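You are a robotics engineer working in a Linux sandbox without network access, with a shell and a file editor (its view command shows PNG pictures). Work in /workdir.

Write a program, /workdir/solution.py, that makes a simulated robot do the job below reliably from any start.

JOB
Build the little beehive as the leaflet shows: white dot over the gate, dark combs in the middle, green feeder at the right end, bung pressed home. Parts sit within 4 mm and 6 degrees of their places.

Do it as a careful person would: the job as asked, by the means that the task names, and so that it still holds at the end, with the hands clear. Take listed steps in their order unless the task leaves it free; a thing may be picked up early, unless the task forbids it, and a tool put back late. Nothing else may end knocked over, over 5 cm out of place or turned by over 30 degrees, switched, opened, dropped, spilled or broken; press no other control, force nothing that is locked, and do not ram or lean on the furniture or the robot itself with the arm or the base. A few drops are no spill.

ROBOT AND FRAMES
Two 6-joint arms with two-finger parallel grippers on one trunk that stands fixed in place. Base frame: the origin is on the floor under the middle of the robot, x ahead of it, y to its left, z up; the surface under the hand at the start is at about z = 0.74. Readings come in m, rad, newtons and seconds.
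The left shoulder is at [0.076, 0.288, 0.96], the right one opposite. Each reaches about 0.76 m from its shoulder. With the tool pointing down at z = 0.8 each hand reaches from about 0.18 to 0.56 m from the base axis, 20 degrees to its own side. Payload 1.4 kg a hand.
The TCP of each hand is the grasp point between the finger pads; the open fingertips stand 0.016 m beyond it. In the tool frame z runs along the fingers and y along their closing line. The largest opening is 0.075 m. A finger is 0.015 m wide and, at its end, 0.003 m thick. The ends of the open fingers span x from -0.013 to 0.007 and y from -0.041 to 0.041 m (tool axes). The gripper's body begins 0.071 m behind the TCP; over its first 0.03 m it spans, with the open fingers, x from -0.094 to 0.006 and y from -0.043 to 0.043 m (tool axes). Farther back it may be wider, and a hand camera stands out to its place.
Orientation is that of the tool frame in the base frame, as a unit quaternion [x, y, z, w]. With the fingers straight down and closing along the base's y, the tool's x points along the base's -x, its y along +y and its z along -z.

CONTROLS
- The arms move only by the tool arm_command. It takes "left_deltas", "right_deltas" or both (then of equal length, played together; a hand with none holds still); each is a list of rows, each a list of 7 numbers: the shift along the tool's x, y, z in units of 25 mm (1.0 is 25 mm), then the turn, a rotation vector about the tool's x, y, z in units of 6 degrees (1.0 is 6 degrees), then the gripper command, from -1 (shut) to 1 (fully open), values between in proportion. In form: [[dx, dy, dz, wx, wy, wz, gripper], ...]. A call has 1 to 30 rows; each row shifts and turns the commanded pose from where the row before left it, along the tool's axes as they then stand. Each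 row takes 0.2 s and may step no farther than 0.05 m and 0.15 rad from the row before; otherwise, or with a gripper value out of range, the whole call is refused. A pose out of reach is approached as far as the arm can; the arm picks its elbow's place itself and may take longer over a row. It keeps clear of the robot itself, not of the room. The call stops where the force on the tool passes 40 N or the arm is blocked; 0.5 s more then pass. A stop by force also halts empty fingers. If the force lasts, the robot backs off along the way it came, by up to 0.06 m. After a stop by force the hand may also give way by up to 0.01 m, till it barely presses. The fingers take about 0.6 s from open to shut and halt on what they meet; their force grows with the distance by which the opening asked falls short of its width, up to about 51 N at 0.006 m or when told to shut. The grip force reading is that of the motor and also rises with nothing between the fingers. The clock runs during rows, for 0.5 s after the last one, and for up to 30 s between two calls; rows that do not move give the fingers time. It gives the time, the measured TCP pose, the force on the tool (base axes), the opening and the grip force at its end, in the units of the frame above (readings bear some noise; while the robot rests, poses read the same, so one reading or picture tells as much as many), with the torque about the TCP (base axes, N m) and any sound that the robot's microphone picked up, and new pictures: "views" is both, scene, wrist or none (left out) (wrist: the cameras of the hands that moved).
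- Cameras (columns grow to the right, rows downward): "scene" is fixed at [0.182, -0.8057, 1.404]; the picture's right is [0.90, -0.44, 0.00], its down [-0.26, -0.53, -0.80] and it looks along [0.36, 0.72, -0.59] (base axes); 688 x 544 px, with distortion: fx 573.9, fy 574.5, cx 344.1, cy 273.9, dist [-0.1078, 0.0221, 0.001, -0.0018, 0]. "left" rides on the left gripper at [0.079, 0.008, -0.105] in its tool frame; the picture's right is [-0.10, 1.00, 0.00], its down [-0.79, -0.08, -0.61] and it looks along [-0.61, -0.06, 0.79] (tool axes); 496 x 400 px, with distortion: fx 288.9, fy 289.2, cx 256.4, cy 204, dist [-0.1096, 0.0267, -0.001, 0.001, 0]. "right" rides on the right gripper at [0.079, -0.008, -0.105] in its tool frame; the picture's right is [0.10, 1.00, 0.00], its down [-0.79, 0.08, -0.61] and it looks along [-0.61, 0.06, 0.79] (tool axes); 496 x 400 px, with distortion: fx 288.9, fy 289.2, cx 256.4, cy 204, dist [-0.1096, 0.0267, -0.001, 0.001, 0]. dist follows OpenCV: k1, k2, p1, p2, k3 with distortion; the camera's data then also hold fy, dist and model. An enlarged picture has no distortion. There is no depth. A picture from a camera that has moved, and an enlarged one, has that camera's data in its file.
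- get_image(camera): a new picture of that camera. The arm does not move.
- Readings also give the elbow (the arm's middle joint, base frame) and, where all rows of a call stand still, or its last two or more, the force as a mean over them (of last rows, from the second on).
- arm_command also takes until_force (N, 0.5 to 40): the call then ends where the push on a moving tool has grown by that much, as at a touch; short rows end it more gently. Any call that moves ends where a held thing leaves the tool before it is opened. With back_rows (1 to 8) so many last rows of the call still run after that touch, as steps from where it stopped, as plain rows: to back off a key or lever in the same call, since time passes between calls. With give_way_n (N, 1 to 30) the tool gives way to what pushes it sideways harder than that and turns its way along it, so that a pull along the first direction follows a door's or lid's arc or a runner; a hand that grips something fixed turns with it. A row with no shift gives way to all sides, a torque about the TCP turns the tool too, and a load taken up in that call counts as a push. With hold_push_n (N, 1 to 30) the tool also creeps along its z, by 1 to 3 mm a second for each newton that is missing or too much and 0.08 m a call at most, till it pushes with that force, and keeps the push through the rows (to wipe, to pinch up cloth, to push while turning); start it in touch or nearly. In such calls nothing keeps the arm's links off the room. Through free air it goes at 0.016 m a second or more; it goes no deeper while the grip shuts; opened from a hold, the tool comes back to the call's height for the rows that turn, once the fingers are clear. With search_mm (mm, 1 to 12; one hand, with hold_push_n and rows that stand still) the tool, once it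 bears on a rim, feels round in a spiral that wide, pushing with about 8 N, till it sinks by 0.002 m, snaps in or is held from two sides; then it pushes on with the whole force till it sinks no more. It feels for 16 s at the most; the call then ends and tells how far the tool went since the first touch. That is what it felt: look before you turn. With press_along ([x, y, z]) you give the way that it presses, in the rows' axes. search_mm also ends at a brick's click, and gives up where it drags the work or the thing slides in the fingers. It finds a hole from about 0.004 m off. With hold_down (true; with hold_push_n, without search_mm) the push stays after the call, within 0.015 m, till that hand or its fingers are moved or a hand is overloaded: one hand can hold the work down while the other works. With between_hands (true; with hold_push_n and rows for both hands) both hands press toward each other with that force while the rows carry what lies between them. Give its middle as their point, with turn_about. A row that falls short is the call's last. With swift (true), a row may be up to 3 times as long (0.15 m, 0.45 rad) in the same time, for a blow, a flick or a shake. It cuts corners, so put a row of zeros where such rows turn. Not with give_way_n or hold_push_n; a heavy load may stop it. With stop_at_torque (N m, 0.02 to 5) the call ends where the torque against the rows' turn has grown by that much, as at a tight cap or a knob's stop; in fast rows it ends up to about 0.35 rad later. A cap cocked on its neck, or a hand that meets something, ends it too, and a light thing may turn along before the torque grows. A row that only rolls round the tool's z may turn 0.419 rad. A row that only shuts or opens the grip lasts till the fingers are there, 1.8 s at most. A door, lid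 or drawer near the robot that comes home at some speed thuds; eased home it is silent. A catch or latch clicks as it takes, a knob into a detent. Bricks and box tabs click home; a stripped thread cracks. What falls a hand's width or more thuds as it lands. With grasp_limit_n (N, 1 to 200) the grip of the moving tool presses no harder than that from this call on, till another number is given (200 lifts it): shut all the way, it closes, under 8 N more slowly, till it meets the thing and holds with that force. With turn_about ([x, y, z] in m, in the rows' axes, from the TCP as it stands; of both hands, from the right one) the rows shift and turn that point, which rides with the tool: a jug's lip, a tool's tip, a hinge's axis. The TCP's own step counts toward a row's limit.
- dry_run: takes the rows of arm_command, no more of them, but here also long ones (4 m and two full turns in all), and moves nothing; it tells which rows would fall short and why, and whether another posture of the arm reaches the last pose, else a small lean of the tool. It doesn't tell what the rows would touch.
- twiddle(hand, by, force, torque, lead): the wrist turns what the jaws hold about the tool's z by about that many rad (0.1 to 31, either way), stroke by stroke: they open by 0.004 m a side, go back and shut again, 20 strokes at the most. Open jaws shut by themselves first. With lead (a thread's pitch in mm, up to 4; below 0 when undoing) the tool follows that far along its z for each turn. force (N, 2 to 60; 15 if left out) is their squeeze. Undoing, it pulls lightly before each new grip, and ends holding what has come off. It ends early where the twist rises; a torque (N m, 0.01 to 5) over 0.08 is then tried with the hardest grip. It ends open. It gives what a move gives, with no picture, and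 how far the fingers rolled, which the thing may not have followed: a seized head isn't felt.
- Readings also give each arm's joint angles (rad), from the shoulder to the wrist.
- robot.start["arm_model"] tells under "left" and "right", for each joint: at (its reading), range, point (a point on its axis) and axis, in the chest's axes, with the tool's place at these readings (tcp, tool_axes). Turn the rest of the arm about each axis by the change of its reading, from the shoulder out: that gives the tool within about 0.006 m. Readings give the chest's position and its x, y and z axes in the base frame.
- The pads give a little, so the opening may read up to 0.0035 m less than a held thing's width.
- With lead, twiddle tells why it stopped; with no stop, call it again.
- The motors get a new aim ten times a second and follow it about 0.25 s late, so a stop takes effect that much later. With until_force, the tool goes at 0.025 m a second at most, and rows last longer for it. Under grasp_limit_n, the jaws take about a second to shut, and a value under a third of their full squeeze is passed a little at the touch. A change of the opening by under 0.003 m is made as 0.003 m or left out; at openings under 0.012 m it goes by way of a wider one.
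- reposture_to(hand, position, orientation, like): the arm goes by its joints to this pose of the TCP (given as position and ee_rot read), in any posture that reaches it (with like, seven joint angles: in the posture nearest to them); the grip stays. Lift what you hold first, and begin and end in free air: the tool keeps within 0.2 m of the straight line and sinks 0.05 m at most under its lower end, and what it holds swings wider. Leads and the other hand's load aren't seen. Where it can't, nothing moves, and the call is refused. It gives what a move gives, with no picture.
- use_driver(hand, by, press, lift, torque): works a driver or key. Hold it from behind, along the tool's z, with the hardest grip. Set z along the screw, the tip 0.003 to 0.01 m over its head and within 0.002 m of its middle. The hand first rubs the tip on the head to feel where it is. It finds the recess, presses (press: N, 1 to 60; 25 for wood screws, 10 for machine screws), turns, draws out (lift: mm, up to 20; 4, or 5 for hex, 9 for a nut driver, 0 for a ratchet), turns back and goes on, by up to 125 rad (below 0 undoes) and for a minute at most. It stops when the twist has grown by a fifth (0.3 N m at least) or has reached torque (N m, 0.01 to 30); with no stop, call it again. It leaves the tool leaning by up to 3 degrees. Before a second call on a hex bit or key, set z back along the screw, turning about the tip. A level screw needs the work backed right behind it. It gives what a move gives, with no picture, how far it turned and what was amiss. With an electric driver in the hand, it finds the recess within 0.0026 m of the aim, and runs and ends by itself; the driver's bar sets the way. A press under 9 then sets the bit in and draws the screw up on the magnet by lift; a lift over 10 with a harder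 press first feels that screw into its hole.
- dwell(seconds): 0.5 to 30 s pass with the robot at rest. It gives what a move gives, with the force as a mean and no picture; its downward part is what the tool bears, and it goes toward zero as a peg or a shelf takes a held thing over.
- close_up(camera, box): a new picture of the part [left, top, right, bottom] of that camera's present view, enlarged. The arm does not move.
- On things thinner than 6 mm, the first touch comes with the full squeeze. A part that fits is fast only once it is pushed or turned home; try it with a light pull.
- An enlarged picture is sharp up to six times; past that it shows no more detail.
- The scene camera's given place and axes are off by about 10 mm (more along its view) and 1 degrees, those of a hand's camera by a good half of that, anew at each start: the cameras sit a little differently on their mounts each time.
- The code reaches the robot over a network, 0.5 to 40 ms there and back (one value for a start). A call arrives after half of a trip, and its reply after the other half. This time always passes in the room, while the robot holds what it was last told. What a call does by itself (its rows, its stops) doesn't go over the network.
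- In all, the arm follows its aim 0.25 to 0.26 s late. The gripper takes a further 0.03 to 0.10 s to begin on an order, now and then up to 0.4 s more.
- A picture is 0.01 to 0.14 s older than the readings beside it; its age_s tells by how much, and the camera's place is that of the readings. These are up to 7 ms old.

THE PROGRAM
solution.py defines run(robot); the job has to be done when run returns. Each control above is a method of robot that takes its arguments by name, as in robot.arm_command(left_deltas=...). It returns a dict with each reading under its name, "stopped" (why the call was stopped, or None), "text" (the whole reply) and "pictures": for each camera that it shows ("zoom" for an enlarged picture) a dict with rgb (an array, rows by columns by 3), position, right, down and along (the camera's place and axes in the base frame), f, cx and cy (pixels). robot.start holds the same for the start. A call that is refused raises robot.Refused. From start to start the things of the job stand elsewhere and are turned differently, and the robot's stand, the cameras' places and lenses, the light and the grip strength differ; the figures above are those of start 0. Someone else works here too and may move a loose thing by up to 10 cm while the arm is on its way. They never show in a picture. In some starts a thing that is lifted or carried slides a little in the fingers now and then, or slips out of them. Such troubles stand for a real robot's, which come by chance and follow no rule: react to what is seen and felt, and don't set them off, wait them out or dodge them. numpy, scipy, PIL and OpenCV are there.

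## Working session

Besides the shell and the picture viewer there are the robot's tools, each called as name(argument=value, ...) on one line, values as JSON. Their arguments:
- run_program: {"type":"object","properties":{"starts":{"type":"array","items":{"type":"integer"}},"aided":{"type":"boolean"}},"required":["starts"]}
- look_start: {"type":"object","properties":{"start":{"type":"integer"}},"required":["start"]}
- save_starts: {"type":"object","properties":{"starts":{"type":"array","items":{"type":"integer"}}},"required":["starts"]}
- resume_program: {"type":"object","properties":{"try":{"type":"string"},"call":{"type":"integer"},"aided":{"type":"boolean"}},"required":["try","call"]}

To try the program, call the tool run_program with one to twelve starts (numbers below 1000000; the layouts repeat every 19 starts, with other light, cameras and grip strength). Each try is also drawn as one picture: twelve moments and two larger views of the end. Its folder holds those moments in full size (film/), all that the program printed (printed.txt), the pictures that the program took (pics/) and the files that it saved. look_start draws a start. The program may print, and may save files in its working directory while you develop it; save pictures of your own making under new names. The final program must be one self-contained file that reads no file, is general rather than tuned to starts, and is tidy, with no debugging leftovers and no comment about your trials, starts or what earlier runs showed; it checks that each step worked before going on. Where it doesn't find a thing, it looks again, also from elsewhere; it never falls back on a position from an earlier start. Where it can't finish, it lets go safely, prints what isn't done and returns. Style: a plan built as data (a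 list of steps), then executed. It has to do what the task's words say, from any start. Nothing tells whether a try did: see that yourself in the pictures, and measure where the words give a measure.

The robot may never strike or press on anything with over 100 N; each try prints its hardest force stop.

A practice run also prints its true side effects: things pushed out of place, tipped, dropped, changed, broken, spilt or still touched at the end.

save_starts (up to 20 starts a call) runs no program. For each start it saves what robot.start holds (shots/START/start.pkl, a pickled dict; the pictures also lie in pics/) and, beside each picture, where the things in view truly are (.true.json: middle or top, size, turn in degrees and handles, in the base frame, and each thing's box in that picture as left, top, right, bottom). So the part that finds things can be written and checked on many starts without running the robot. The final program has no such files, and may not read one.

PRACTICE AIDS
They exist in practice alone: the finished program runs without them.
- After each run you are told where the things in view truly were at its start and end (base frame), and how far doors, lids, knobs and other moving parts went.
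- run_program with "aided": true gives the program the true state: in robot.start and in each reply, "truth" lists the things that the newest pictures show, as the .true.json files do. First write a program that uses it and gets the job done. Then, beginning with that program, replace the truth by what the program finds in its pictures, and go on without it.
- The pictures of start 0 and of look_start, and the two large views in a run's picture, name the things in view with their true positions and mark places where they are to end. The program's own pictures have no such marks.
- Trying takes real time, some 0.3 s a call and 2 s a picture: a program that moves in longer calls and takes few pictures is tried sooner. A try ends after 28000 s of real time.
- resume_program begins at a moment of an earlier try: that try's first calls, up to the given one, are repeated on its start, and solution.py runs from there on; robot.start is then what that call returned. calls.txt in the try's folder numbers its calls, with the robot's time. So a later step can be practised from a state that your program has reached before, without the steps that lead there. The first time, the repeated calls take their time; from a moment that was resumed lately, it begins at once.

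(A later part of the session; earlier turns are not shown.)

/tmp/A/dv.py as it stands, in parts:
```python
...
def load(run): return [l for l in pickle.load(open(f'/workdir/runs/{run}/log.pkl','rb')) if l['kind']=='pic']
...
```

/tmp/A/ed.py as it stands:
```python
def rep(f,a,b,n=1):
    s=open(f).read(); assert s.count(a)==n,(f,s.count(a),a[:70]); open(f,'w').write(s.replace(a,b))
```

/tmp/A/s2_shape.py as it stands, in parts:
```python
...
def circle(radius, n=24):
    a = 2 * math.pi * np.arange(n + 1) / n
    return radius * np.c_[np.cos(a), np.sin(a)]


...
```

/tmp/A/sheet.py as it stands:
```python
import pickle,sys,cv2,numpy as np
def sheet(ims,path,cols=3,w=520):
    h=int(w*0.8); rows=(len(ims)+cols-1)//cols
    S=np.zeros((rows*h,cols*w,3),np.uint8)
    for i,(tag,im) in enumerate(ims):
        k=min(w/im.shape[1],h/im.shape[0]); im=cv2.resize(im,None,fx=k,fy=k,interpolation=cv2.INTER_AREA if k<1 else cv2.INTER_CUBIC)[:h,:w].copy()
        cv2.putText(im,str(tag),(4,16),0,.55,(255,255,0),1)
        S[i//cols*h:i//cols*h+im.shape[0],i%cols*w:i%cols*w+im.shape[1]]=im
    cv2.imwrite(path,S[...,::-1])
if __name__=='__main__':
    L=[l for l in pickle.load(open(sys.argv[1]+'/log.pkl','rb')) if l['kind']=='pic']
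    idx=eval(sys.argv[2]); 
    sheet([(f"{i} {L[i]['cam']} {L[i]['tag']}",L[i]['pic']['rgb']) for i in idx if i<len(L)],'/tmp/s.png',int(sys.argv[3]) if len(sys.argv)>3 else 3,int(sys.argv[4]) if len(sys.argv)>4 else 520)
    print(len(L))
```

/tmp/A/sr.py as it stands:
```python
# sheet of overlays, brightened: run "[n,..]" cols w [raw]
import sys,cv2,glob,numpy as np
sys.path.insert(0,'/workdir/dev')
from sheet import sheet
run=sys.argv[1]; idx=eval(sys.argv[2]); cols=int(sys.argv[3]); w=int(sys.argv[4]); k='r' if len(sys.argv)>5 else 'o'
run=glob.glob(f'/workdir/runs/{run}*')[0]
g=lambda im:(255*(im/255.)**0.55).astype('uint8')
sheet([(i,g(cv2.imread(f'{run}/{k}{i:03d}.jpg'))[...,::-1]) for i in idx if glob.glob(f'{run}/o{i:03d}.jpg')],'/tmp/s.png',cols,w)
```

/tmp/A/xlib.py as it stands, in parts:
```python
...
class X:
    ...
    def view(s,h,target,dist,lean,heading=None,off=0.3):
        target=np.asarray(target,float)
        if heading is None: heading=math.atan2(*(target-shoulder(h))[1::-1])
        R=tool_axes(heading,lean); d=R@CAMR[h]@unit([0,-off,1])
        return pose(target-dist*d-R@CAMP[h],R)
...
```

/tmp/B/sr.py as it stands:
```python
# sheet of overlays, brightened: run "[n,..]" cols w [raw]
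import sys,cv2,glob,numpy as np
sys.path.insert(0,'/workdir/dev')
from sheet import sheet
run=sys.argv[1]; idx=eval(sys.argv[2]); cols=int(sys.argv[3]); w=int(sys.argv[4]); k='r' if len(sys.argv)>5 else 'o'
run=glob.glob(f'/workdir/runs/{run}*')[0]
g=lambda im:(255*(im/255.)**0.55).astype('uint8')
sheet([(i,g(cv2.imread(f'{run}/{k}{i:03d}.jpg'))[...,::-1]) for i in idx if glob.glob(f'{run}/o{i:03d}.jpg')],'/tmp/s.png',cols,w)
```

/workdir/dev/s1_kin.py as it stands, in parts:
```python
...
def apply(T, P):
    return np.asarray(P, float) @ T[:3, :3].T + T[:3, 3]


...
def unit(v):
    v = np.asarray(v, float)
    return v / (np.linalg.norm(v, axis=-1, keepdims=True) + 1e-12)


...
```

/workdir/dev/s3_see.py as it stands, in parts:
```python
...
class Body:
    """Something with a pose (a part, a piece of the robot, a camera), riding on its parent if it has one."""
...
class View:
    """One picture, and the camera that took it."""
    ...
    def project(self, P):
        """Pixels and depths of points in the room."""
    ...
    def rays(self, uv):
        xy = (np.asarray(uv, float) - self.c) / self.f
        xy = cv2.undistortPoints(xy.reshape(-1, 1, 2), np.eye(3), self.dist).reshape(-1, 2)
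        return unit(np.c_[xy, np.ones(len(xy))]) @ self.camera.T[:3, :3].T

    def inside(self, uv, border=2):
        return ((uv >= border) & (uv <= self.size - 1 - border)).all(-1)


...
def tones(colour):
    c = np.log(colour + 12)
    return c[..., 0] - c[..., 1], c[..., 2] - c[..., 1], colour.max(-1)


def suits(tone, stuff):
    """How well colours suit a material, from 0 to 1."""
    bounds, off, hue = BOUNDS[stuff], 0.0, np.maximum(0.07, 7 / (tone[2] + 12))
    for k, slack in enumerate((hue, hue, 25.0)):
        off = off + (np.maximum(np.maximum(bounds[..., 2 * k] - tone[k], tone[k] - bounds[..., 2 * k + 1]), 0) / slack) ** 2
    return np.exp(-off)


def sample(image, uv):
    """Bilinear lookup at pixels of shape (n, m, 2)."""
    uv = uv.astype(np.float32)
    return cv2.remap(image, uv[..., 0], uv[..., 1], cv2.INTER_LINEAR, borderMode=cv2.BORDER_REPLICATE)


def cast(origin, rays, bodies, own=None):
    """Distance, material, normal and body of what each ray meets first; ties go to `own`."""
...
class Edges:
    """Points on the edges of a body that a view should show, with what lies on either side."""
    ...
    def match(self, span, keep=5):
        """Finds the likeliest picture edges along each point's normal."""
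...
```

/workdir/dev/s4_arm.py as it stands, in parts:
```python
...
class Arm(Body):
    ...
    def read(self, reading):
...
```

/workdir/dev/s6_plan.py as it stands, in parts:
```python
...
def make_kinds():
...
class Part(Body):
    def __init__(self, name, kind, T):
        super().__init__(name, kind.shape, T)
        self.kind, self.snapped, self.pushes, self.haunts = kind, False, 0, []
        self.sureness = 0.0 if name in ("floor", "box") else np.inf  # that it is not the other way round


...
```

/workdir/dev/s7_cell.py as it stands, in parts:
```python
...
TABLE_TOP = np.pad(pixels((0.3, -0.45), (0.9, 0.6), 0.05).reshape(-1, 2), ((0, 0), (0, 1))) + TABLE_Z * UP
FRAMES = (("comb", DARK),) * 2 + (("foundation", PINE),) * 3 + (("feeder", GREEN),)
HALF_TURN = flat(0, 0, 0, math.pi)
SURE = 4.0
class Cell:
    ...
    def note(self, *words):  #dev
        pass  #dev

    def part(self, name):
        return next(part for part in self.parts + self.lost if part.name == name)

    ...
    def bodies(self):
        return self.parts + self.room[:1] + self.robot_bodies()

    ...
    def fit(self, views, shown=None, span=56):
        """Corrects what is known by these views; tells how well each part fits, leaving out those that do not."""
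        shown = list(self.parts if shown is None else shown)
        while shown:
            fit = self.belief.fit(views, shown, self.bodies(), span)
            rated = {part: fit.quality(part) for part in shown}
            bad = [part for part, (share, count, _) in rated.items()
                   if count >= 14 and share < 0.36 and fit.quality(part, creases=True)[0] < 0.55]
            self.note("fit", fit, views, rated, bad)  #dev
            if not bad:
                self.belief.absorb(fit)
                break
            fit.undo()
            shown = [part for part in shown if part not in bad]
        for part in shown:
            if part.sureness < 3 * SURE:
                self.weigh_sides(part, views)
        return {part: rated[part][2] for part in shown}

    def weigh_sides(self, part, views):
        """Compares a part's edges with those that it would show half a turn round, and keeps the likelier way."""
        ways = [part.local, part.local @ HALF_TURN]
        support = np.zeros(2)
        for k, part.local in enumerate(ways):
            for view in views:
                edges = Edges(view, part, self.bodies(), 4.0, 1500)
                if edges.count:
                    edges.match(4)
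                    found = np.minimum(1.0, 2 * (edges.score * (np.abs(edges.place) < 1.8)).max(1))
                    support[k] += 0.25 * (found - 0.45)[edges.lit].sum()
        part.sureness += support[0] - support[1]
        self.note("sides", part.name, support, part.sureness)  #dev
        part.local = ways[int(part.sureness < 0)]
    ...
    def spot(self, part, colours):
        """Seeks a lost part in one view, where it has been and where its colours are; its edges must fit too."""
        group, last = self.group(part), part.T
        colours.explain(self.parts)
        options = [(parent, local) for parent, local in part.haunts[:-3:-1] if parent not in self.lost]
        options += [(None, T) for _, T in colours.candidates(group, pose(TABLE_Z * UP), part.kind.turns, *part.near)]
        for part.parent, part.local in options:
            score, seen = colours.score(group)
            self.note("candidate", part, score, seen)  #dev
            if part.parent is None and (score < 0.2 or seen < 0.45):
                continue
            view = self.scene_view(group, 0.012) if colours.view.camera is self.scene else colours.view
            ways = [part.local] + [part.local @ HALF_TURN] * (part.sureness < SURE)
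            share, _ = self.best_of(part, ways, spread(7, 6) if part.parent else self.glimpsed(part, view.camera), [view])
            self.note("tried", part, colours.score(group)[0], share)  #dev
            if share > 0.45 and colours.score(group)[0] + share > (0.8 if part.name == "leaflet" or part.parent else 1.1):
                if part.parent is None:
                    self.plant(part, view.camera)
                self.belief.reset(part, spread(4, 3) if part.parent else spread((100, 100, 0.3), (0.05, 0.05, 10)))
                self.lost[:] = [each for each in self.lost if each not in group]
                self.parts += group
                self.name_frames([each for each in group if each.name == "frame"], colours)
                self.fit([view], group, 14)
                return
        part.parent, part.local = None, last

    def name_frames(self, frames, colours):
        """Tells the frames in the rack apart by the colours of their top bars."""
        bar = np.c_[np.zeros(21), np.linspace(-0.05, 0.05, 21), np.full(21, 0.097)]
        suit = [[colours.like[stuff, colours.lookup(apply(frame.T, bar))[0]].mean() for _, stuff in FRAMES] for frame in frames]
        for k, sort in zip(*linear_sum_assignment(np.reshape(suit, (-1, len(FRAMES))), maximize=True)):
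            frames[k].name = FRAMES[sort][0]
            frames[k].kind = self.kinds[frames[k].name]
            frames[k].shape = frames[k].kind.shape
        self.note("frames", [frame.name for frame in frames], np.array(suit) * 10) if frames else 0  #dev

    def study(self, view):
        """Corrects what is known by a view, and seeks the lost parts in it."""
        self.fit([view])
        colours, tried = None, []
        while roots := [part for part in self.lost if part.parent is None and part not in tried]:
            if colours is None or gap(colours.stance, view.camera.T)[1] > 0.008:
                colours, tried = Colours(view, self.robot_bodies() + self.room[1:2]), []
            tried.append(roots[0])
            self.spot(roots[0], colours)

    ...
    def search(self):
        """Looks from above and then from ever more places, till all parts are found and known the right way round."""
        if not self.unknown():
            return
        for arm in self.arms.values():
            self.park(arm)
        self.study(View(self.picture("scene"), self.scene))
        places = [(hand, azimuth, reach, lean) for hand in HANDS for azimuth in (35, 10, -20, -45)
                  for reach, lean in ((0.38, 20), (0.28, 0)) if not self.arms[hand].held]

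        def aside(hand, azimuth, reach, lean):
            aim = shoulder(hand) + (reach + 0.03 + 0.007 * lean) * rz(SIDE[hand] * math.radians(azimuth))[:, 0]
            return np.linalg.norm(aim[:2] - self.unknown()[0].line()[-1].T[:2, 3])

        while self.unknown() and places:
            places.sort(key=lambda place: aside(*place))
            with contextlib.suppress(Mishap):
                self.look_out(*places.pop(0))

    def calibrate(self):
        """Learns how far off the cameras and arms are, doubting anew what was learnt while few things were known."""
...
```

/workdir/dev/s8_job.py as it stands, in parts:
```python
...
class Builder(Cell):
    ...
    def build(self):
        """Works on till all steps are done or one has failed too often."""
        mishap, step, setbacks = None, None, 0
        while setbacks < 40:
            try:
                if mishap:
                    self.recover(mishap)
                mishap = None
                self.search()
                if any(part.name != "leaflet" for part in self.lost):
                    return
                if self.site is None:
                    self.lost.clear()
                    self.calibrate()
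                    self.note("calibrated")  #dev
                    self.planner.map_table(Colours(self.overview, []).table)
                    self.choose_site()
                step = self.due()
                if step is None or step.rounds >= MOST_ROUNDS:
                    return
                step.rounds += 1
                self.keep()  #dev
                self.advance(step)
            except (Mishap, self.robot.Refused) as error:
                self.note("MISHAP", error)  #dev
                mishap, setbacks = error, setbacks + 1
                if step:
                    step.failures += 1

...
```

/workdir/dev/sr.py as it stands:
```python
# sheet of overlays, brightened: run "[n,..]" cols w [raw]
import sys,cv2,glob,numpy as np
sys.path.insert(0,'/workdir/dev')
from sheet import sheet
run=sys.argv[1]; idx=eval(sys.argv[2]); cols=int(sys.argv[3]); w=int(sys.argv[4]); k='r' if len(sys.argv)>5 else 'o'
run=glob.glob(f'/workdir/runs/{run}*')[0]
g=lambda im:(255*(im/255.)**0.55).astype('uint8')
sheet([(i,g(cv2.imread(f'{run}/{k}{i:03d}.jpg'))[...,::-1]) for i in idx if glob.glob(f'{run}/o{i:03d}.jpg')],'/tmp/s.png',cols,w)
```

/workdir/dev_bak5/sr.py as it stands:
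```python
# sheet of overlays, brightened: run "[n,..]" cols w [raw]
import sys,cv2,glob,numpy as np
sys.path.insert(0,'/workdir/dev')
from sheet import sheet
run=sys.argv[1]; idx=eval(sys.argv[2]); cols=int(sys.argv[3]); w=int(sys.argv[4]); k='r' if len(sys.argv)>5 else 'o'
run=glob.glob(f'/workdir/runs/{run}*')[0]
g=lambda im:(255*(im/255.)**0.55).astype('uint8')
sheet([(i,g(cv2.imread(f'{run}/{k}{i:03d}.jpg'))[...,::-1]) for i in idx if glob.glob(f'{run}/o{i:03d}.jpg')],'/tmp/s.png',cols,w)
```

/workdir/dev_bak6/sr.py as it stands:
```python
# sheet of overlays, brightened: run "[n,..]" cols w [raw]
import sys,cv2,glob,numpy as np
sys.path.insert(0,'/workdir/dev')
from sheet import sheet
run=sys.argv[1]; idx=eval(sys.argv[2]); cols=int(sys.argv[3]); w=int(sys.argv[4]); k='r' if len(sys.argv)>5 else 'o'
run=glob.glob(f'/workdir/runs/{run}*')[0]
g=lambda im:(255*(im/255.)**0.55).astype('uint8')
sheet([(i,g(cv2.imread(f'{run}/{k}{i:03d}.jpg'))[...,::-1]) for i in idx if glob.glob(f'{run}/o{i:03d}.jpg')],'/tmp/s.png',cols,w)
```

```bash
cd /workdir/dev; cat > t53.py <<'E'
# colour evidence for the dot and the bars, over recorded views
from s8_job import *
import pickle,glob,sys
np.set_printoptions(precision=1,suppress=True,linewidth=220)
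K=make_kinds()
DOT=np.insert(np.r_[circle(0.011,8)[:-1],[[0,0]]]+(0,0.0654),1,-0.0735,axis=1)
BARP=np.c_[np.zeros(9),np.linspace(-0.048,0.048,9),np.full(9,0.0972)]
def glance(view,T,points,normal,bodies):
    P,eye=apply(T,points),view.camera.T[:3,3]
    uv,z=view.project(P); rays=unit(P-eye)
    seen=view.inside(uv)&(z>0.02)&(cast(eye,rays,bodies)[0]>np.linalg.norm(P-eye,axis=1)-0.002)
    w=seen*np.clip(4*(-rays@T[:3,:3]@normal)-1,0,1)
    return w,tones(sample(view.soft,uv[None])[0])
for d in sorted(sum([glob.glob('/workdir/runs/'+a+'*') for a in sys.argv[1:]],[])):
    S=pickle.load(open(d+'/snaps.pkl','rb')); box=[]; votes={}
    for n,T,cam,f,c,dist,parts in S[:34]:
        v=View(dict(rgb=cv2.imread(f'{d}/r{n:03d}.jpg')[...,::-1],f=f[0],fy=f[1],cx=c[0],cy=c[1],dist=dist),Body(cam,None,T))
        B=[Body(nm,K[nm].shape,t) for nm,t in parts if nm in K]
        for b in B:
            if b.name=='box':
                e=0
                for s,TT in ((1,b.T),(-1,b.T@HALF_TURN)):
                    w,t=glance(v,TT,DOT,np.array([0,-1,0]),B); e+=s*w@(suits(t,WHITE)-suits(t,BLUE))
                box.append(e)
        for k,b in enumerate([b for b in B if b.name in('comb','foundation','feeder')]):
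            w,t=glance(v,b.T,BARP,UP,B); votes.setdefault((k,b.name[:3]),[]).append([w@suits(t,s) for s in(DARK,PINE,GREEN)])
    print(d.split('/')[-1],np.round(box).astype(int))
    print('    ',*[f'{k[1]}{np.round(np.sum(x,0)).astype(int)}' for k,x in votes.items()])
E
export OMP_NUM_THREADS=1 OPENBLAS_NUM_THREADS=1; python3 t53.py 027 023 2>&1 | cut -c1-200
```

```text
023_start62 [-9  9  2  2  2  2  2  2  0  0  0  6  9  0  0  0  0  0  0  0  0  0  0  0  0  0  0  0  0  0  0  0]
     com[10  7  0] fou[ 0 16  0] fou[ 0 22  0] fee[ 0  0 33] com[40 38  0] fou[ 0 48  0]
023_start64 [1 0 0 0 1 0 0 9 0 0 0 1 4 0 0 0 0 0 0 0 0 0 0 0 0 0 0 1 0 0 0 0 0]
     com[43 41  0] fou[ 0 43  0] fou[ 0 48  0] fee[ 0  0 58] com[62 60  0] fou[ 0 82  0]
023_start65 [0 0 0 0 0 0 0 9 0 0 0 0 0 0 0 0 0 0 0 0 0 0]
     com[26 24  0] fou[ 0 39  0] fou[ 0 42  0] fee[ 0  0 45] com[52 51  0] fou[ 1 61  0]
023_start66 [0 0 0 0 0 0 0 0 0 0 0 0 0 0 0 0 0 0 0 0 0 0 0 0 0 0 0 0 0 0 0 0 0]
     com[33 32  0] fou[ 1 37  0] fou[ 0 39  0] fee[ 1  1 41] com[51 44  0] fou[ 0 71  0]
023_start67 [-5  0  0  0  0  0  0  9  0  0  0  0  1  5  0  0  0  0  0  0  0  0  0  0  0  0  0  0  0  0  0  0  0]
     com[20 20  0] fou[ 1 27  0] fou[ 0 34  0] fee[ 0  0 38] com[51 48  0] fou[ 0 61  0]
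023_start92 [0 0 0 0 0 0 9 0 0 0 0 0 0 0 0 0 0 0 0 0 0 0 0 0 0 0 0 0 0 0 0 0 0]
     com[23 22  0] fou[ 0 27  0] fou[ 0 28  0] fee[ 0  0 30] com[36 27  0] fou[ 1 56  0]
027_start105 [-4  0  0  0  0  1  0  0  4  4  9  0  0  0  2  5]
     com[33 33  0] fou[ 0 38  0] fou[ 0 44  0] fee[ 0  0 49] com[63 60  0] fou[ 0 72  0]
027_start106 [9 0 8 0 0 0 0 0 9 9 0 0 0 0 0 2 9]
     com[30 33  0] fou[ 1 36  0] fou[ 1 38  0] fee[ 0  4 40] com[55 54  0] fou[ 1 68  0]
027_start109 [4 0 0 0 0 4 0 0 9 3 4 9 4 0 0 0 1 5]
     com[44 40  0] fou[ 1 42  0] fou[ 1 49  0] fee[ 2  3 55] com[58 55  0] fou[ 1 59  0]
027_start117 [9 0 9 0 0 0 0 0 0 3 3 9 9 9 0 0 0 0 0 5 9]
     com[52 47  0] fou[ 0 69  0] fou[ 0 87  0] fee[  0   0 104] com[104 102   0] fou[  0 110   0]
027_start119 [9 0 0 9 0 0 0 0 0 0 9 9 9 2 0 0 6 9]
     com[34 30  0] fou[ 0 39  0] fou[ 0 48  0] fee[ 0  0 58] com[74 68  0] fou[ 0 92  0]
027_start134 [9 0 0 0 0 9 0 0 0 0 9 9 9 9 9 2 0 0 0 0 4]
     com[50 36  0] fou[ 2 53  0] fou[ 2 54  0] fee[ 1  3 53] com[59 47  0] fou[ 2 63  0]
027_start143 [9 0 9 3 0 0 0 0 0 2 2 5 5 9 9 9 0 0 0 0 0 1 1 5]
     fou[11 14  0] fou[ 0 23  0] fee[ 0 43  0] com[ 0  0 68] com[107 101   0] fou[  1 124   1]
027_start145 [ 0  0  0  0  0  0  0  0  0  0 -9  0  0  0  0  0]
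     com[38 37  0] fou[ 0 41  0] fou[ 0 46  0] fee[ 0  0 50] com[61 59  0] fou[ 0 67  0]
027_start157 [9 0 9 9 0 0 0 0 0 0 9 9 9 2 0 0 0 6 9]
     com[10 10  0] fou[ 1 17  0] fou[ 0 28  0] fee[ 0  0 44] com[56 56  0] fou[ 0 72  0]
027_start62 [0 0 0 0 0 6 6 9 1 0 0 0 9 3 0 0 0 6 9]
     com[10  8  2] fou[ 6 52  0] fou[ 8 60  0] fee[ 5 24 49] com[69 88  0] fou[  0 124   0]
```

```bash
cd /workdir/dev; grep -n "box" ../runs/023_start66/log.txt | cut -c1-150 | head -8;  grep "sides box" ../runs/023_start66/log.txt | cut -c1-60 | tail -5; python3 sr.py 023_start66 "[0,8,9,10,11,12,13,14,15,16,17,18]" 4 360 raw
```

```text
5:[6 22s 33] candidate box (630,493,740,-140) 0.80 1.00
6:[7 22s 43] best of box [8.6 8.8] 450 [ -1.2  -0.2  -4.4  -0.6   1.2 178.6]
7:[7 22s 43] tried box (631,494,736,39) 0.77 0.88
8:[7 22s 43]   o1  box[ 8.2  1.4 -0.2  0.   0.  -0.1] 
9:[7 22s 43] sides box [103.6 104. ] -0.43408203125
41:[16 46s 84]   o8  left[ 1.7 -2.7 -1.   1.1  1.3  2.8] leaf[-5.1  4.2 -0.1 -0.   0.   0.1] box[-6.1 -0.5 -0.1  0.   0.   0. ] roof[ 5.7  3.5  0.  -0
42:[16 46s 84] sides box [20.5 20.6] 0.30313873291015625
45:[18 52s 91] sides box [1.8 1.7] 0.44063878059387207
[75 218s 325] sides box [5.4 4.4] 4.165451288223267
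[78 222s 332] sides box [0. 0.] 4.165451288223267
[81 224s 336] sides box [0. 0.] 4.165451288223267
[91 238s 352] sides box [0. 0.] 4.165451288223267
[97 258s 368] sides box [109.3  98.7] 14.754194498062134
```

View /tmp/s.png

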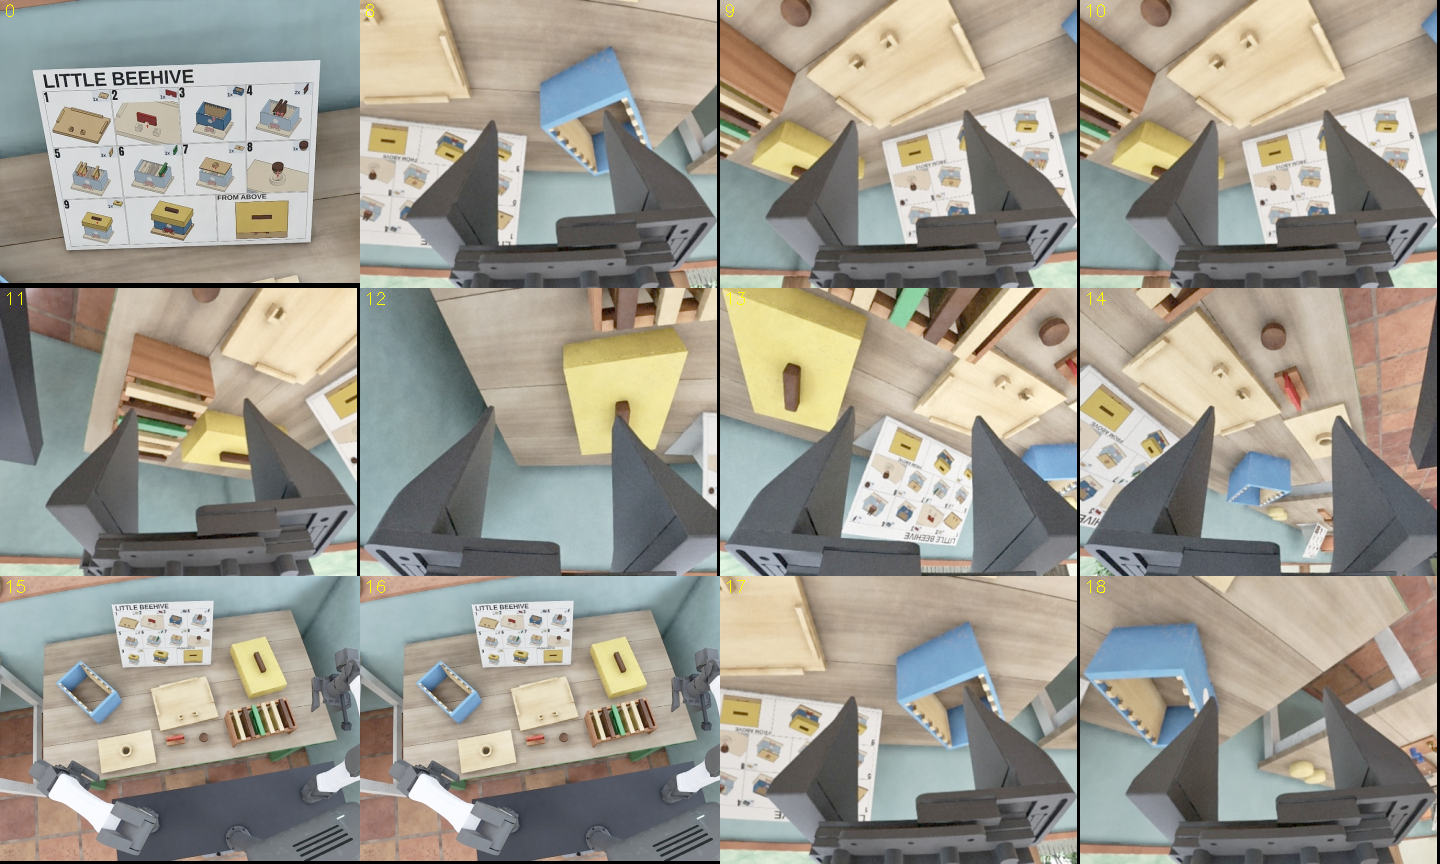

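```bash
cd /workdir/dev; cat > /tmp/e.py <<'E'
from ed import rep
f='s7_cell.py'
rep(f,'''FRAMES = (("comb", DARK),) * 2 + (("foundation", PINE),) * 3 + (("feeder", GREEN),)
HALF_TURN''','''FRAMES, FRAME_COUNTS = ("comb", "feeder", "foundation"), (2, 1, 3)
TOP_BAR = np.c_[np.zeros(9), np.linspace(-0.048, 0.048, 9), np.full(9, 0.0972)]
DOT = np.insert(np.r_[circle(0.011, 8)[1:], [(0, 0)]] + (0, 0.0654), 1, -0.0735, axis=1)
HALF_TURN''')
rep(f,'''            if part.sureness < 3 * SURE:
                self.weigh_sides(part, views)
        return {part: rated[part][2] for part in shown}

    def weigh_sides(self, part, views):
        """Compares a part's edges with those that it would show half a turn round, and keeps the likelier way."""
        ways = [part.local, part.local @ HALF_TURN]
        support = np.zeros(2)
        for k, part.local in enumerate(ways):
            for view in views:
                edges = Edges(view, part, self.bodies(), 4.0, 1500)
                if edges.count:
                    edges.match(4)
                    found = np.minimum(1.0, 2 * (edges.score * (np.abs(edges.place) < 1.8)).max(1))
                    support[k] += 0.25 * (found - 0.45)[edges.lit].sum()
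        part.sureness += support[0] - support[1]
''','''            if part.name == "frame":
                self.weigh_colours(part, views)
            elif part.sureness < 3 * SURE:
                self.weigh_sides(part, views)
        return {part: rated[part][2] for part in shown}

    def glance(self, view, part, points, normal):
        """How plainly a view shows these points on a face of a part, and their tones."""
        P, eye = apply(part.T, points), view.camera.T[:3, 3]
        rays, (uv, z) = unit(P - eye), view.project(P)
        seen = view.inside(uv) & (z > 0.02) & (cast(eye, rays, self.bodies())[0] > np.linalg.norm(P - eye, axis=1) - 0.003)
        return seen * np.clip(-5 * rays @ part.T[:3, :3] @ normal - 0.5, 0, 1), tones(sample(view.soft, uv[None])[0])

    def weigh_colours(self, frame, views):
        """Gathers what the colour of a frame's top bar tells of its sort."""
        for view in views:
            plain, tone = self.glance(view, frame, TOP_BAR, UP)
            dark, green = suits(tone, DARK), suits(tone, GREEN)
            frame.votes += np.array([dark, green, suits(tone, PINE) * (1 - dark) * (1 - green)]) @ plain
        frame.sureness = np.ptp(np.sort(frame.votes)[1:]) / 2

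    def support(self, part, view):
        """How well a view bears out the way round that a part stands: by the box's dot, or by the floor's edges."""
        if part.name == "box":
            plain, tone = self.glance(view, part, DOT, (0, -1, 0))
            return plain @ (2 * suits(tone, WHITE) - suits(tone, BLUE))
        edges = Edges(view, part, self.bodies(), 4.0, 1500)
        if not edges.count:
            return 0.0
        edges.match(4)
        found = np.minimum(1.0, 2 * (edges.score * (np.abs(edges.place) < 1.8)).max(1))
        return 0.07 * (found - 0.45)[edges.lit].sum()

    def weigh_sides(self, part, views):
        """Compares a part's looks with those that it would have half a turn round, and keeps the likelier way."""
        ways, support = [part.local, part.local @ HALF_TURN], np.zeros(2)
        for k, part.local in enumerate(ways):
            support[k] = sum(self.support(part, view) for view in views)
        part.sureness += support[0] - support[1]
''')
rep(f,'''                self.name_frames([each for each in group if each.name == "frame"], colours)
''','')
s=open(f).read(); a=s.index('    def name_frames'); b=s.index('    def study')
s=s[:a]+'''    def name_frames(self):
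        """Shares out the names among the frames in the rack by the colours that they have shown."""
        frames, sorts = [part for part in self.parts if part.name == "frame"], np.repeat(range(3), FRAME_COUNTS)
        shares = np.array([frame.votes / (frame.votes.sum() + 2) for frame in frames])
        for frame, sort in zip(frames, sorts[linear_sum_assignment(shares[:, sorts], maximize=True)[1]]):
            frame.name, frame.kind, frame.sureness = FRAMES[sort], self.kinds[FRAMES[sort]], np.inf
            frame.shape = frame.kind.shape
        self.note("frames", *[f"{frame.name[:3]}{frame.votes.round()}" for frame in frames])  #dev

'''+s[b:]
open(f,'w').write(s)
rep(f,"till all parts are found and known the right way round.","till all parts are found and known for sure.")
rep('s6_plan.py','''        self.sureness = 0.0 if name in ("floor", "box") else np.inf  # that it is not the other way round
''','''        self.sureness = 0.0 if name in ("floor", "box", "frame") else np.inf  # of its way round, or a frame's sort
        self.votes = np.zeros(3)
''')
rep('s8_job.py','''                    self.calibrate()
''','''                    self.calibrate()
                    self.name_frames()
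''')
E
python3 /tmp/e.py; grep -n "sureness" s*.py; cat fake.py | head -60
```

```text
s6_plan.py:132:        self.sureness = 0.0 if name in ("floor", "box") else np.inf  # that it is not the other way round
s7_cell.py:107:            if part.sureness < 3 * SURE:
s7_cell.py:122:        part.sureness += support[0] - support[1]
s7_cell.py:123:        self.note("sides", part.name, support, part.sureness)  #dev
s7_cell.py:124:        part.local = ways[int(part.sureness < 0)]
s7_cell.py:125:        if part.sureness < 0:
s7_cell.py:127:            part.sureness *= -1
s7_cell.py:209:        part.sureness = np.inf if np.isinf(part.sureness) else 0.0
s7_cell.py:239:            ways = [part.local] + [part.local @ HALF_TURN] * (part.sureness < SURE)
s7_cell.py:282:        return self.lost + [part for part in self.parts if part.sureness < SURE]
# kinematic stand-in: no pictures, friction dead band
from lab import *
from dv import start
import sys
class Ref(Exception): pass
class Fake:
    Refused=Ref
    def __init__(s,st):
        s.start=st; s.q={h:joints_of(h,st[h+'_joint angles']) for h in SIDE}; s.cmd={h:fk(h,s.q[h]) for h in SIDE}; s.gap={h:.075 for h in SIDE}; s.t=0; s.cell=None
    def arm_command(s,**k):
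        for h in SIDE:
            a=s.cell.arms[h]
            for row in k.get(h+'_deltas',[]):
                assert np.linalg.norm(row[:3])<=2 and np.linalg.norm(row[3:6])*math.radians(6)<=.15
                s.cmd[h]=s.cmd[h]@nudge(np.r_[np.array(row[:3])*.025,np.array(row[3:6])*math.radians(6)]); aim=ik(h,s.cmd[h])[0]
                if a.held: aim=aim-a.effort(s.q[h],(a.servo.x[30]>0)*a.held.kind.weight*UP)
                f=np.array([5,17,15,12,10,11])/1e3; s.q[h]=np.clip(s.q[h],aim-f,aim+f); s.t+=.2
                s.gap[h]=(row[6]+1)/2*.075 if row[6]>-1 else s.cell.width
        r={'stopped':None,'time_s':s.t,'heard':'snap' if s.cell.pressing else ''}
        for h in SIDE:
            q=s.q[h]; g=-SIDE[h]; T=fk(h,q)
            r.update({h+'_joint angles':[g*q[0],q[1],0,q[2],q[3],g*q[4]+math.pi/2,g*q[5]],h+'_position':T[:3,3],h+'_ee_rot':Rotation.from_matrix(T[:3,:3]).as_quat(),h+'_finger_gap':s.gap[h]})
        return r
class Blind(Lab):
    pressing=False; width=0
    def look(s,*a,**k): pass
    def keep(s): pass
    def calibrate(s): pass
    def close_on(s,arm,part,g,G): s.width=part.kind.width[g]; super().close_on(arm,part,g,G)
    def press_home(s,part): s.pressing=True; super().press_home(part); s.pressing=False
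    def seat(s,part,step,support,place): super().seat(part,step,support,place); part.local=place
    def add(c,name,T,parent=None):
        p=c.expect(name); c.lost.remove(p); c.parts.append(p); p.parent=parent; p.T=T; p.sureness=np.inf
def make(n):
    st,T=start(n); f=Fake(st); c=f.cell=Blind(f); c.f=open(f'/tmp/fake{n}.txt','w'); c.snaps=[]; c.lost.clear()
    for t in sorted(T,key=lambda t:t['name'] not in('frame rack','gate block')):
        if t['name'] in NM and t['name']!='leaflet':
            k=NM[t['name']]; c.add(k,flat(*t['centre'][:2],t['foot_top_z'][0],math.radians(t['yaw'])),c.part('rack') if k in('comb','foundation','feeder') else c.part('gate block') if k=='gate' else None)
    c.add('leaflet',pickle.load(open('/tmp/leaf.pkl','rb'))[n])
    return c
if __name__=='__main__':
  import os; os.chdir('/tmp')
  for n in eval(sys.argv[1]):
    t=time.time()
    try:
        c=make(n)
        c.build(); c.finish()
        print(n,'ok',[s.name for s in c.steps if not c.done(s)],c.tap.n,round(time.time()-t),flush=True)
    except Exception: print(n,traceback.format_exc()[-900:])Traceback (most recent call last):
  File "/tmp/e.py", line 1, in <module>
    from ed import rep
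ModuleNotFoundError: No module named 'ed'
```

```bash
cd /workdir/dev; PYTHONPATH=. python3 /tmp/e.py; sed -i 's/    def calibrate(s): pass/    def calibrate(s): pass\n    def name_frames(s): pass/' fake.py; python3 -c "import lab"; cat s4_arm.py
```

```text
from s3_see import *  #dev
import itertools

# ---------------------------------------------------------------- arms

OPEN = 0.075
CHOICES = np.array(list(itertools.product((0.0, 1.0), repeat=6)))
STIFFNESS = np.array([80.0, 80, 80, 10, 10, 10])
FLEX = 0.16  # how far the links give under a load, as a share of what the motors give
MASSES = ((1.4, 2), (1.2, 3), (0.4, 4), (0.9, 6))  # of each link, and how many joints bear it
LANDING = np.array([0.0010, 0.0025, 0.0025, 0.0022, 0.002, 0.002])  # how exactly each joint can be moved
MOST_URGE = np.array([0.008, 0.018, 0.018, 0.03, 0.03, 0.03])


class Mishap(Exception):
    """Something did not go as expected; the step is looked at anew."""


class Astray(Mishap):
    def __init__(self, part):
        super().__init__(f"the {part.name} is not where it was")
        self.part = part


def read_pose(reading, side):
    return pose(reading[side + "_position"], Rotation.from_quat(reading[side + "_ee_rot"]).as_matrix())


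def camera_pose(picture):
    axes = np.c_[picture["right"], picture["down"], picture["along"]]
    return pose(picture["position"], Rotation.from_matrix(axes).as_matrix())


def miss_of(T, goal):
    """The shift and turn, in the room's axes, that would take a pose to the goal."""
    return np.r_[goal[:3, 3] - T[:3, 3], rotvec(goal[:3, :3] @ T[:3, :3].T)]


class Servo:
    """Learns by how much the aims of an arm's joints must lead them, and where the commanded pose really is.

    State: per joint a bias, a dry friction, a friction that grows with the torque and a passing error;
    then the shift and turn of the commanded pose, and the weight in the hand.
    """
    PASSING, OFFSET, LOAD = slice(18, 24), slice(24, 30), 30

    def __init__(self, side, q):
        self.side = side
        self.x = np.r_[0, 2, -3, 0, 0, 0, 5, 6, 12, 8, 10.5, 11, 0, 140, 40, 60, 80, 0, np.zeros(13)] / 1000
        self.P = np.diag(np.r_[1.5, [4] * 5, 1.5, 3, 3, 3, 2, 2, 0, [35] * 4, 0, np.zeros(13)] ** 2) / 1e6
        self.restart(q)

    def forget(self, where, sigma):
        self.x[where] = self.P[where] = self.P[:, where] = 0.0
        self.P[where, where] = np.diag(np.square(sigma)) if np.ndim(sigma) else sigma ** 2

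    def restart(self, q):
        """The commanded pose is the measured one."""
        self.forget(self.OFFSET, [0.0015] * 3 + [0.004] * 3)
        self.command, self.sense = fk(self.side, q), np.zeros(6)
        self.pivot = pose(self.command[:3, 3])

    def bear(self, weight):
        self.forget(self.LOAD, 0.25 * weight)
        self.x[self.LOAD] = weight

    def offset(self):
        return self.pivot @ nudge(self.x[self.OFFSET]) @ inv(self.pivot)

    def aim(self):
        return ik(self.side, self.offset() @ self.command)[0]

    def rows(self, aim):
        """The steps of the commanded pose that lead to this aim."""
        goal = inv(self.offset()) @ fk(self.side, aim)
        length, angle = gap(self.command, goal)
        parts = int(max(length / 0.048, angle / 0.145)) + 1
        stops, self.command = [blend(self.command, goal, k / parts) for k in range(parts + 1)], goal
        return [twist(a, b) for a, b in zip(stops, stops[1:])]

    def terms(self, q, lever):
        """The lead per unit of each state; `lever` is the lead per newton in the hand."""
        T, points, axes = chain(self.side, q)
        middles = [*(points[1:4] + points[2:5]) / 2, apply(T, (-0.044, 0, -0.1))]
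        torque = sum(9.81 * mass * np.cross(axes, middle - points)[:, 2] * (np.arange(6) < joints)
                     for middle, (mass, joints) in zip(middles, MASSES))
        strain = np.abs(torque / STIFFNESS + self.x[self.LOAD] * lever)
        return np.c_[np.eye(6), np.diag(self.sense), np.diag(self.sense * strain), np.eye(6), np.zeros((6, 6)), lever]

    def pass_by(self, change):
        keep = np.ones(len(self.x))
        keep[self.PASSING] = np.exp(-np.abs(change) / 0.15 - np.linalg.norm(change) / 1.0)
        self.x, self.P = self.x * keep, self.P * keep * keep[:, None] + np.diag((1 - keep ** 2) * 0.003 ** 2)

    def urge(self, more):
        """Leads joints that stuck by that much more."""
        self.x[self.PASSING] = np.clip(self.x[self.PASSING] + more, -MOST_URGE, MOST_URGE)
        self.P[self.PASSING, self.PASSING] += np.diag(more ** 2)

    def learn(self, aim, q, lever, moved):
        H = self.terms(q, lever)
        surprise, J = (aim - q - H @ self.x)[moved], jacobian(self.side, aim)
        back = np.linalg.solve(J.T @ J + 1e-5 * np.eye(6), J.T)
        H[:, self.OFFSET] = -back @ adjoint(inv(pose(fk(self.side, aim)[:3, 3])) @ self.pivot)
        H, loose = H[moved], 0.0007 * back[moved, :3]
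        S = H @ self.P @ H.T + loose @ loose.T + 0.0022 ** 2 * np.eye(len(H))
        S += np.diag(np.maximum(surprise ** 2 / 4 - np.diag(S), 0))
        K = np.linalg.solve(S, H @ self.P).T
        self.x, self.P = self.x + K @ surprise, self.P - K @ S @ K.T


class Arm(Body):
    """A hand at its true pose; it learns how far its readings are off."""

    def __init__(self, side, robot, belief, on_reply):
        mount = inv(read_pose(robot.start, side)) @ camera_pose(robot.start["pictures"][side])
        super().__init__(side)
        self.side, self.robot, self.belief, self.on_reply = side, robot, belief, on_reply
        self.error = np.zeros(18)  # joint offsets; shift and tilt of the shoulder; a passing error of the hand
        self.camera = Body(side + " camera", None, mount, self)
        self.fingers = [Body("finger", finger_shape(sign), None, self) for sign in (-1, 1)]
        self.limbs = [Body("limb", link_shape(*size)) for size in LIMBS]
        self.q, self.held = joints_of(side, robot.start[side + "_joint angles"]), None
        self.servo, self.flex, self.sagged = Servo(side, self.q), np.zeros(6), False
        usual = ik(side, pose(shoulder(side) + [0.35, 0, -0.1], tool_axes(0)))[0]
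        mix = np.eye(18)
        mix[6:9, :6] = -jacobian(side, usual)[:3]
        sigma = np.r_[0.008, 0.012, 0.012, 0.055, 0.035, 0.05, [0.004] * 3, [0.007] * 3, [0.001] * 3, [0.003] * 3]
        self.unknown = mix @ np.diag(sigma ** 2) @ mix.T
        belief.reset(self, self.unknown)
        self.read(robot.start)
        self.opening = self.gap
        self.calibrate(View(robot.start["pictures"][side], self.camera))

    def calibrate(self, view):
        """Finds how the camera really sits on the hand from where it shows the fingers."""
        given, cov, tried = self.camera.local, spread((5, 5, 9), 0.45), []
        for shift in itertools.product((-0.006, 0, 0.006), (-0.007, 0, 0.007), (-0.012, 0, 0.012)):
            self.camera.local = given @ pose(shift)
            share, count, _ = Fit([view], self.fingers, self.fingers, [self.camera], cov).run(56).quality()
            tried.append((share * count / (count + 20), self.camera.local[:3, 3]))
        self.camera.local = pose(max(tried, key=lambda each: each[0])[1], given[:3, :3])
        self.belief.reset(self.camera, cov)
        self.belief.absorb(self.belief.fit([view], self.fingers, self.fingers, 12))
        self.belief.fade(self.camera, np.ones(6), spread(0.4, 0.05))
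        self.shape = palm_shape(self.camera.local)

    def base(self):
        at = pose(shoulder(self.side))
        return at @ nudge(self.error[6:12]) @ inv(at)

    def pose_at(self, q):
        return self.base() @ fk(self.side, q + self.error[:6] + self.flex) @ nudge(self.error[12:])

    def joints_for(self, T):
        return ik(self.side, inv(self.base()) @ T @ inv(nudge(self.error[12:])), self.error[:6] + self.flex)

    def joints_at(self, q):
        """Points on the joints from the shoulder to the wrist."""
        return apply(self.base(), chain(self.side, q + self.error[:6])[1][..., 1:5, :])

    def link(self):
        turn = np.kron(np.eye(2), self.local[:3, :3].T)
        return np.hstack([turn @ jacobian(self.side, self.q + self.error[:6]),
                          adjoint(inv(self.local) @ pose(shoulder(self.side))), np.eye(6)])

    def correct(self, change, found):
        self.error = self.error + change
        if found is not None:
            self.error[12:] = 0
            self.error[12:] = twist(self.pose_at(self.q), found)
        self.local = self.pose_at(self.q)

    def read(self, reading):
        side, before = self.side, self.q
        q = joints_of(side, reading[side + "_joint angles"])
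        weight = np.array([7.0, 7, 7, 1, 1, 1])
        J, miss = jacobian(side, q) * weight[:, None], miss_of(fk(side, q), read_pose(reading, side)) * weight
        self.q = q + np.linalg.solve(J.T @ J + np.eye(6), J.T @ miss)
        self.gap = reading[side + "_finger_gap"]
        moved = np.linalg.norm(self.q - before)
        if moved > 0.002:
            self.servo.pass_by(self.q - before)
            keep = math.exp(-moved / 0.6)
            self.error[12:] *= keep
            self.unsettle((1 - keep ** 2) * spread(1.0, 0.2) + spread(0.2, 0.04), keep)
        self.flex = -FLEX * self.effort(self.q, self.servo.x[Servo.LOAD] * UP)
        self.local = self.pose_at(self.q)
        for finger, sign in zip(self.fingers, (-1, 1)):
            finger.local = pose((0, sign * self.gap / 2, 0))
        points, across = self.joints_at(self.q), rz(self.q[0])[:, 1]
        for limb, a, b in zip(self.limbs, points, points[1:]):
            limb.local = pose(a, np.c_[np.cross(across, unit(b - a)), across, unit(b - a)])

    def effort(self, q, force):
        """How far the aim must lead each joint to put a force on what the hand holds."""
        T, points, axes = chain(self.side, q + self.error[:6])
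        middle = T[:3, 3] if self.held is None else apply(T @ self.held.local, self.held.shape.centre)
        return np.cross(axes, middle - points) @ force / STIFFNESS

    def bodies(self):
        return [self] + self.fingers + self.limbs

    def unsettle(self, cov, keep=1.0):
        """Adds to the doubt about where the hand is just now."""
        full = np.zeros((18, 18))
        full[12:, 12:] = cov
        self.belief.fade(self, np.r_[np.ones(12), np.full(6, keep)], full)

    def send(self, aims):
        """Plays joint aims as rows. An arm that sags far under its load counts as blocked at the very end; that is no mishap."""
        fingers = np.clip(2 * self.opening / OPEN - 1, -1, 1)
        rows = [[*(d[:3] / 0.025), *(d[3:] / math.radians(6)), fingers] for aim in aims for d in self.servo.rows(aim)]
        for first in range(0, len(rows), 30):
            reply = self.robot.arm_command(**{self.side + "_deltas": np.array(rows[first:first + 30]).tolist()})
            self.on_reply(reply)
            stop = reply["stopped"] or ""
            self.sagged = f"row {len(rows) - first} " in stop and "blocked;" in stop
            if stop:
                self.servo.restart(self.q)
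                if not self.sagged:
                    raise Mishap(stop)

    def led(self, q, push=0.0):
        """The aim that brings the joints to these readings, and then presses down with so many newtons."""
        lever = self.effort(q, UP)
        return np.clip(q + self.servo.terms(q, lever) @ self.servo.x - push * lever, LOW + 0.012, HIGH - 0.012)

    def learn(self, aim, sense):
        """Learns from the joints that were drawn to where they are, in this sense, by this aim."""
        if min(aim[2], self.q[2]) > BEND + 0.2 and not self.sagged:
            self.servo.sense = sense
            self.servo.learn(aim, self.q, self.effort(self.q, UP), sense != 0)
            self.servo.sense = np.zeros(6)

    def arrive(self, aims, q):
        """Plays aims that lead to these joint readings, waits, and takes the strain off; tells the aim at rest."""
        self.servo.sense = np.zeros(6)
        rest = self.led(q)
        self.send(aims + [aims[-1], aims[-1], (aims[-1] + rest) / 2, rest])
        return rest

    def follow(self, path, learn=True):
        """Goes through joint readings, one a row, aiming ahead of each joint by its friction."""
        start, last, aims = self.q, self.q, []
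        for q in path:
            self.servo.sense = np.clip(self.servo.sense + (q - last) / 0.002, -1, 1)
            aims.append(self.led(q))
            last = q
        sense = np.trunc(1.1 * self.servo.sense) * (np.abs(path - start).max(0) > 0.004)
        self.arrive(aims, last)
        if learn:
            self.learn(aims[-1], sense)

    def glide(self, goal, step=0.012, learn=True):
        """Goes straight to a pose."""
        length, angle = gap(self.T, goal)
        n = int(max(length, angle / 3) / step) + 2
        q, margin = self.joints_for(np.array([blend(self.T, goal, (k + 1) / n) for k in range(n)]))
        if margin.min() < -0.06:
            raise Mishap("out of reach")
        self.follow(q, learn)

    def motions(self, offset):
        """How each joint moves a pose that rides on the hand."""
        J = jacobian(self.side, self.q + self.error[:6])
        J[:3] += np.cross(J[3:].T, self.T[:3, :3] @ offset[:3, 3]).T
        return J

    def settle(self, goal, within, offset=np.eye(4), tries=8, hover=0.0):
        """Brings a pose that rides on the hand to the goal, moving no more joints than is worth it.

        With `hover` it stays that far above, on the arc along which the shoulder alone will dip it to the goal.
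        """
        within = np.r_[np.array(within[:3]) / 1000, np.radians(within[3:])]
        axes = np.kron(np.eye(2), rz(-yaw_of(goal)) if goal[2, 2] > 0.9 else rz(-self.q[0] + self.q[5])) / within[:, None]
        more = np.zeros(6)
        if self.joints_for(shifted(goal, hover * UP) @ inv(offset))[1] < -0.03:
            raise Mishap("out of reach")
        for left in range(tries, -1, -1):
            J, before, shear = self.motions(offset), self.q, np.eye(6)
            if hover:
                shear[:, 2] = np.where(np.arange(6) == 2, 1.0, -J[:, 1] / J[2, 1])
            miss = axes @ (shear @ miss_of(self.T @ offset, goal) + np.r_[hover * UP, 0, 0, 0])
            if np.abs(miss).max() < 1 or not left:
                return np.abs(miss).max()
            A = (axes @ shear @ J) * CHOICES[:, None]
            steps = np.linalg.solve(A.transpose(0, 2, 1) @ A + 400 * np.eye(6), (miss @ A)[..., None])
            cost = ((miss - (A @ steps)[..., 0]) ** 2).sum(1) + ((A * LANDING) ** 2).sum((1, 2)) + 0.02 * CHOICES.sum(1)
            step = np.clip(steps[1 + cost[1:].argmin(), :, 0], -0.1, 0.1)
            sense = self.servo.sense = np.sign(np.round(step, 6))
            aim = self.led(before + step)
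            rest = self.arrive([(aim + self.servo.aim()) / 2, aim], before + step)
            moved = self.q - before
            slid = (np.abs(moved) > 0.004) & (moved * sense <= 0)
            stuck = (moved * sense < 0.3 * np.abs(step)) & ~slid
            self.learn(np.where(slid, rest, aim), np.where(slid, np.sign(moved), sense * ~stuck))
            more = stuck * np.minimum(0.5 * (np.abs(step) + more) + 1.3 * LANDING, MOST_URGE / 2)
            self.servo.urge(more * sense)

    def ease_to(self, aim, step=0.025, back=False):
        last = self.servo.aim()
        way = list(np.linspace(last, aim, int(np.abs(aim - last).max() / step) + 3)[1:]) + [aim]
        self.send(way + (way[::-1] + [last] if back else []))

    def dip(self, q, offset, depth):
        """Lowers a pose that rides on the hand by the shoulder alone; friction holds the other joints."""
        self.servo.sense = np.eye(6)[1]
        self.ease_to(self.led(q - depth / self.motions(offset)[2, 1] * self.servo.sense), 0.015)

    def press(self, force, q):
        """Presses down on what the hand bears on at these joint readings."""
        self.servo.sense = np.clip(-force * self.effort(q, UP) / 0.004, -1, 1)
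        self.ease_to(self.led(q, force * (1 + FLEX)))

    def push(self, force, q):
        """Presses like that for a moment only."""
        self.servo.sense = np.clip(-force * self.effort(q, UP) / 0.004, -1, 1)
        aim = self.led(q, force * (1 + FLEX))
        self.ease_to(aim, max(0.04, np.abs(aim - self.servo.aim()).max() / 9), back=True)

    def relax(self, q, weight=0.0):
        """Rests at these joint readings."""
        self.servo.sense = np.zeros(6)
        self.servo.bear(weight)
        self.ease_to(self.led(q), 0.04)

    def grip(self, opening):
        self.opening = opening
        self.send([self.servo.aim()] * 3)
```

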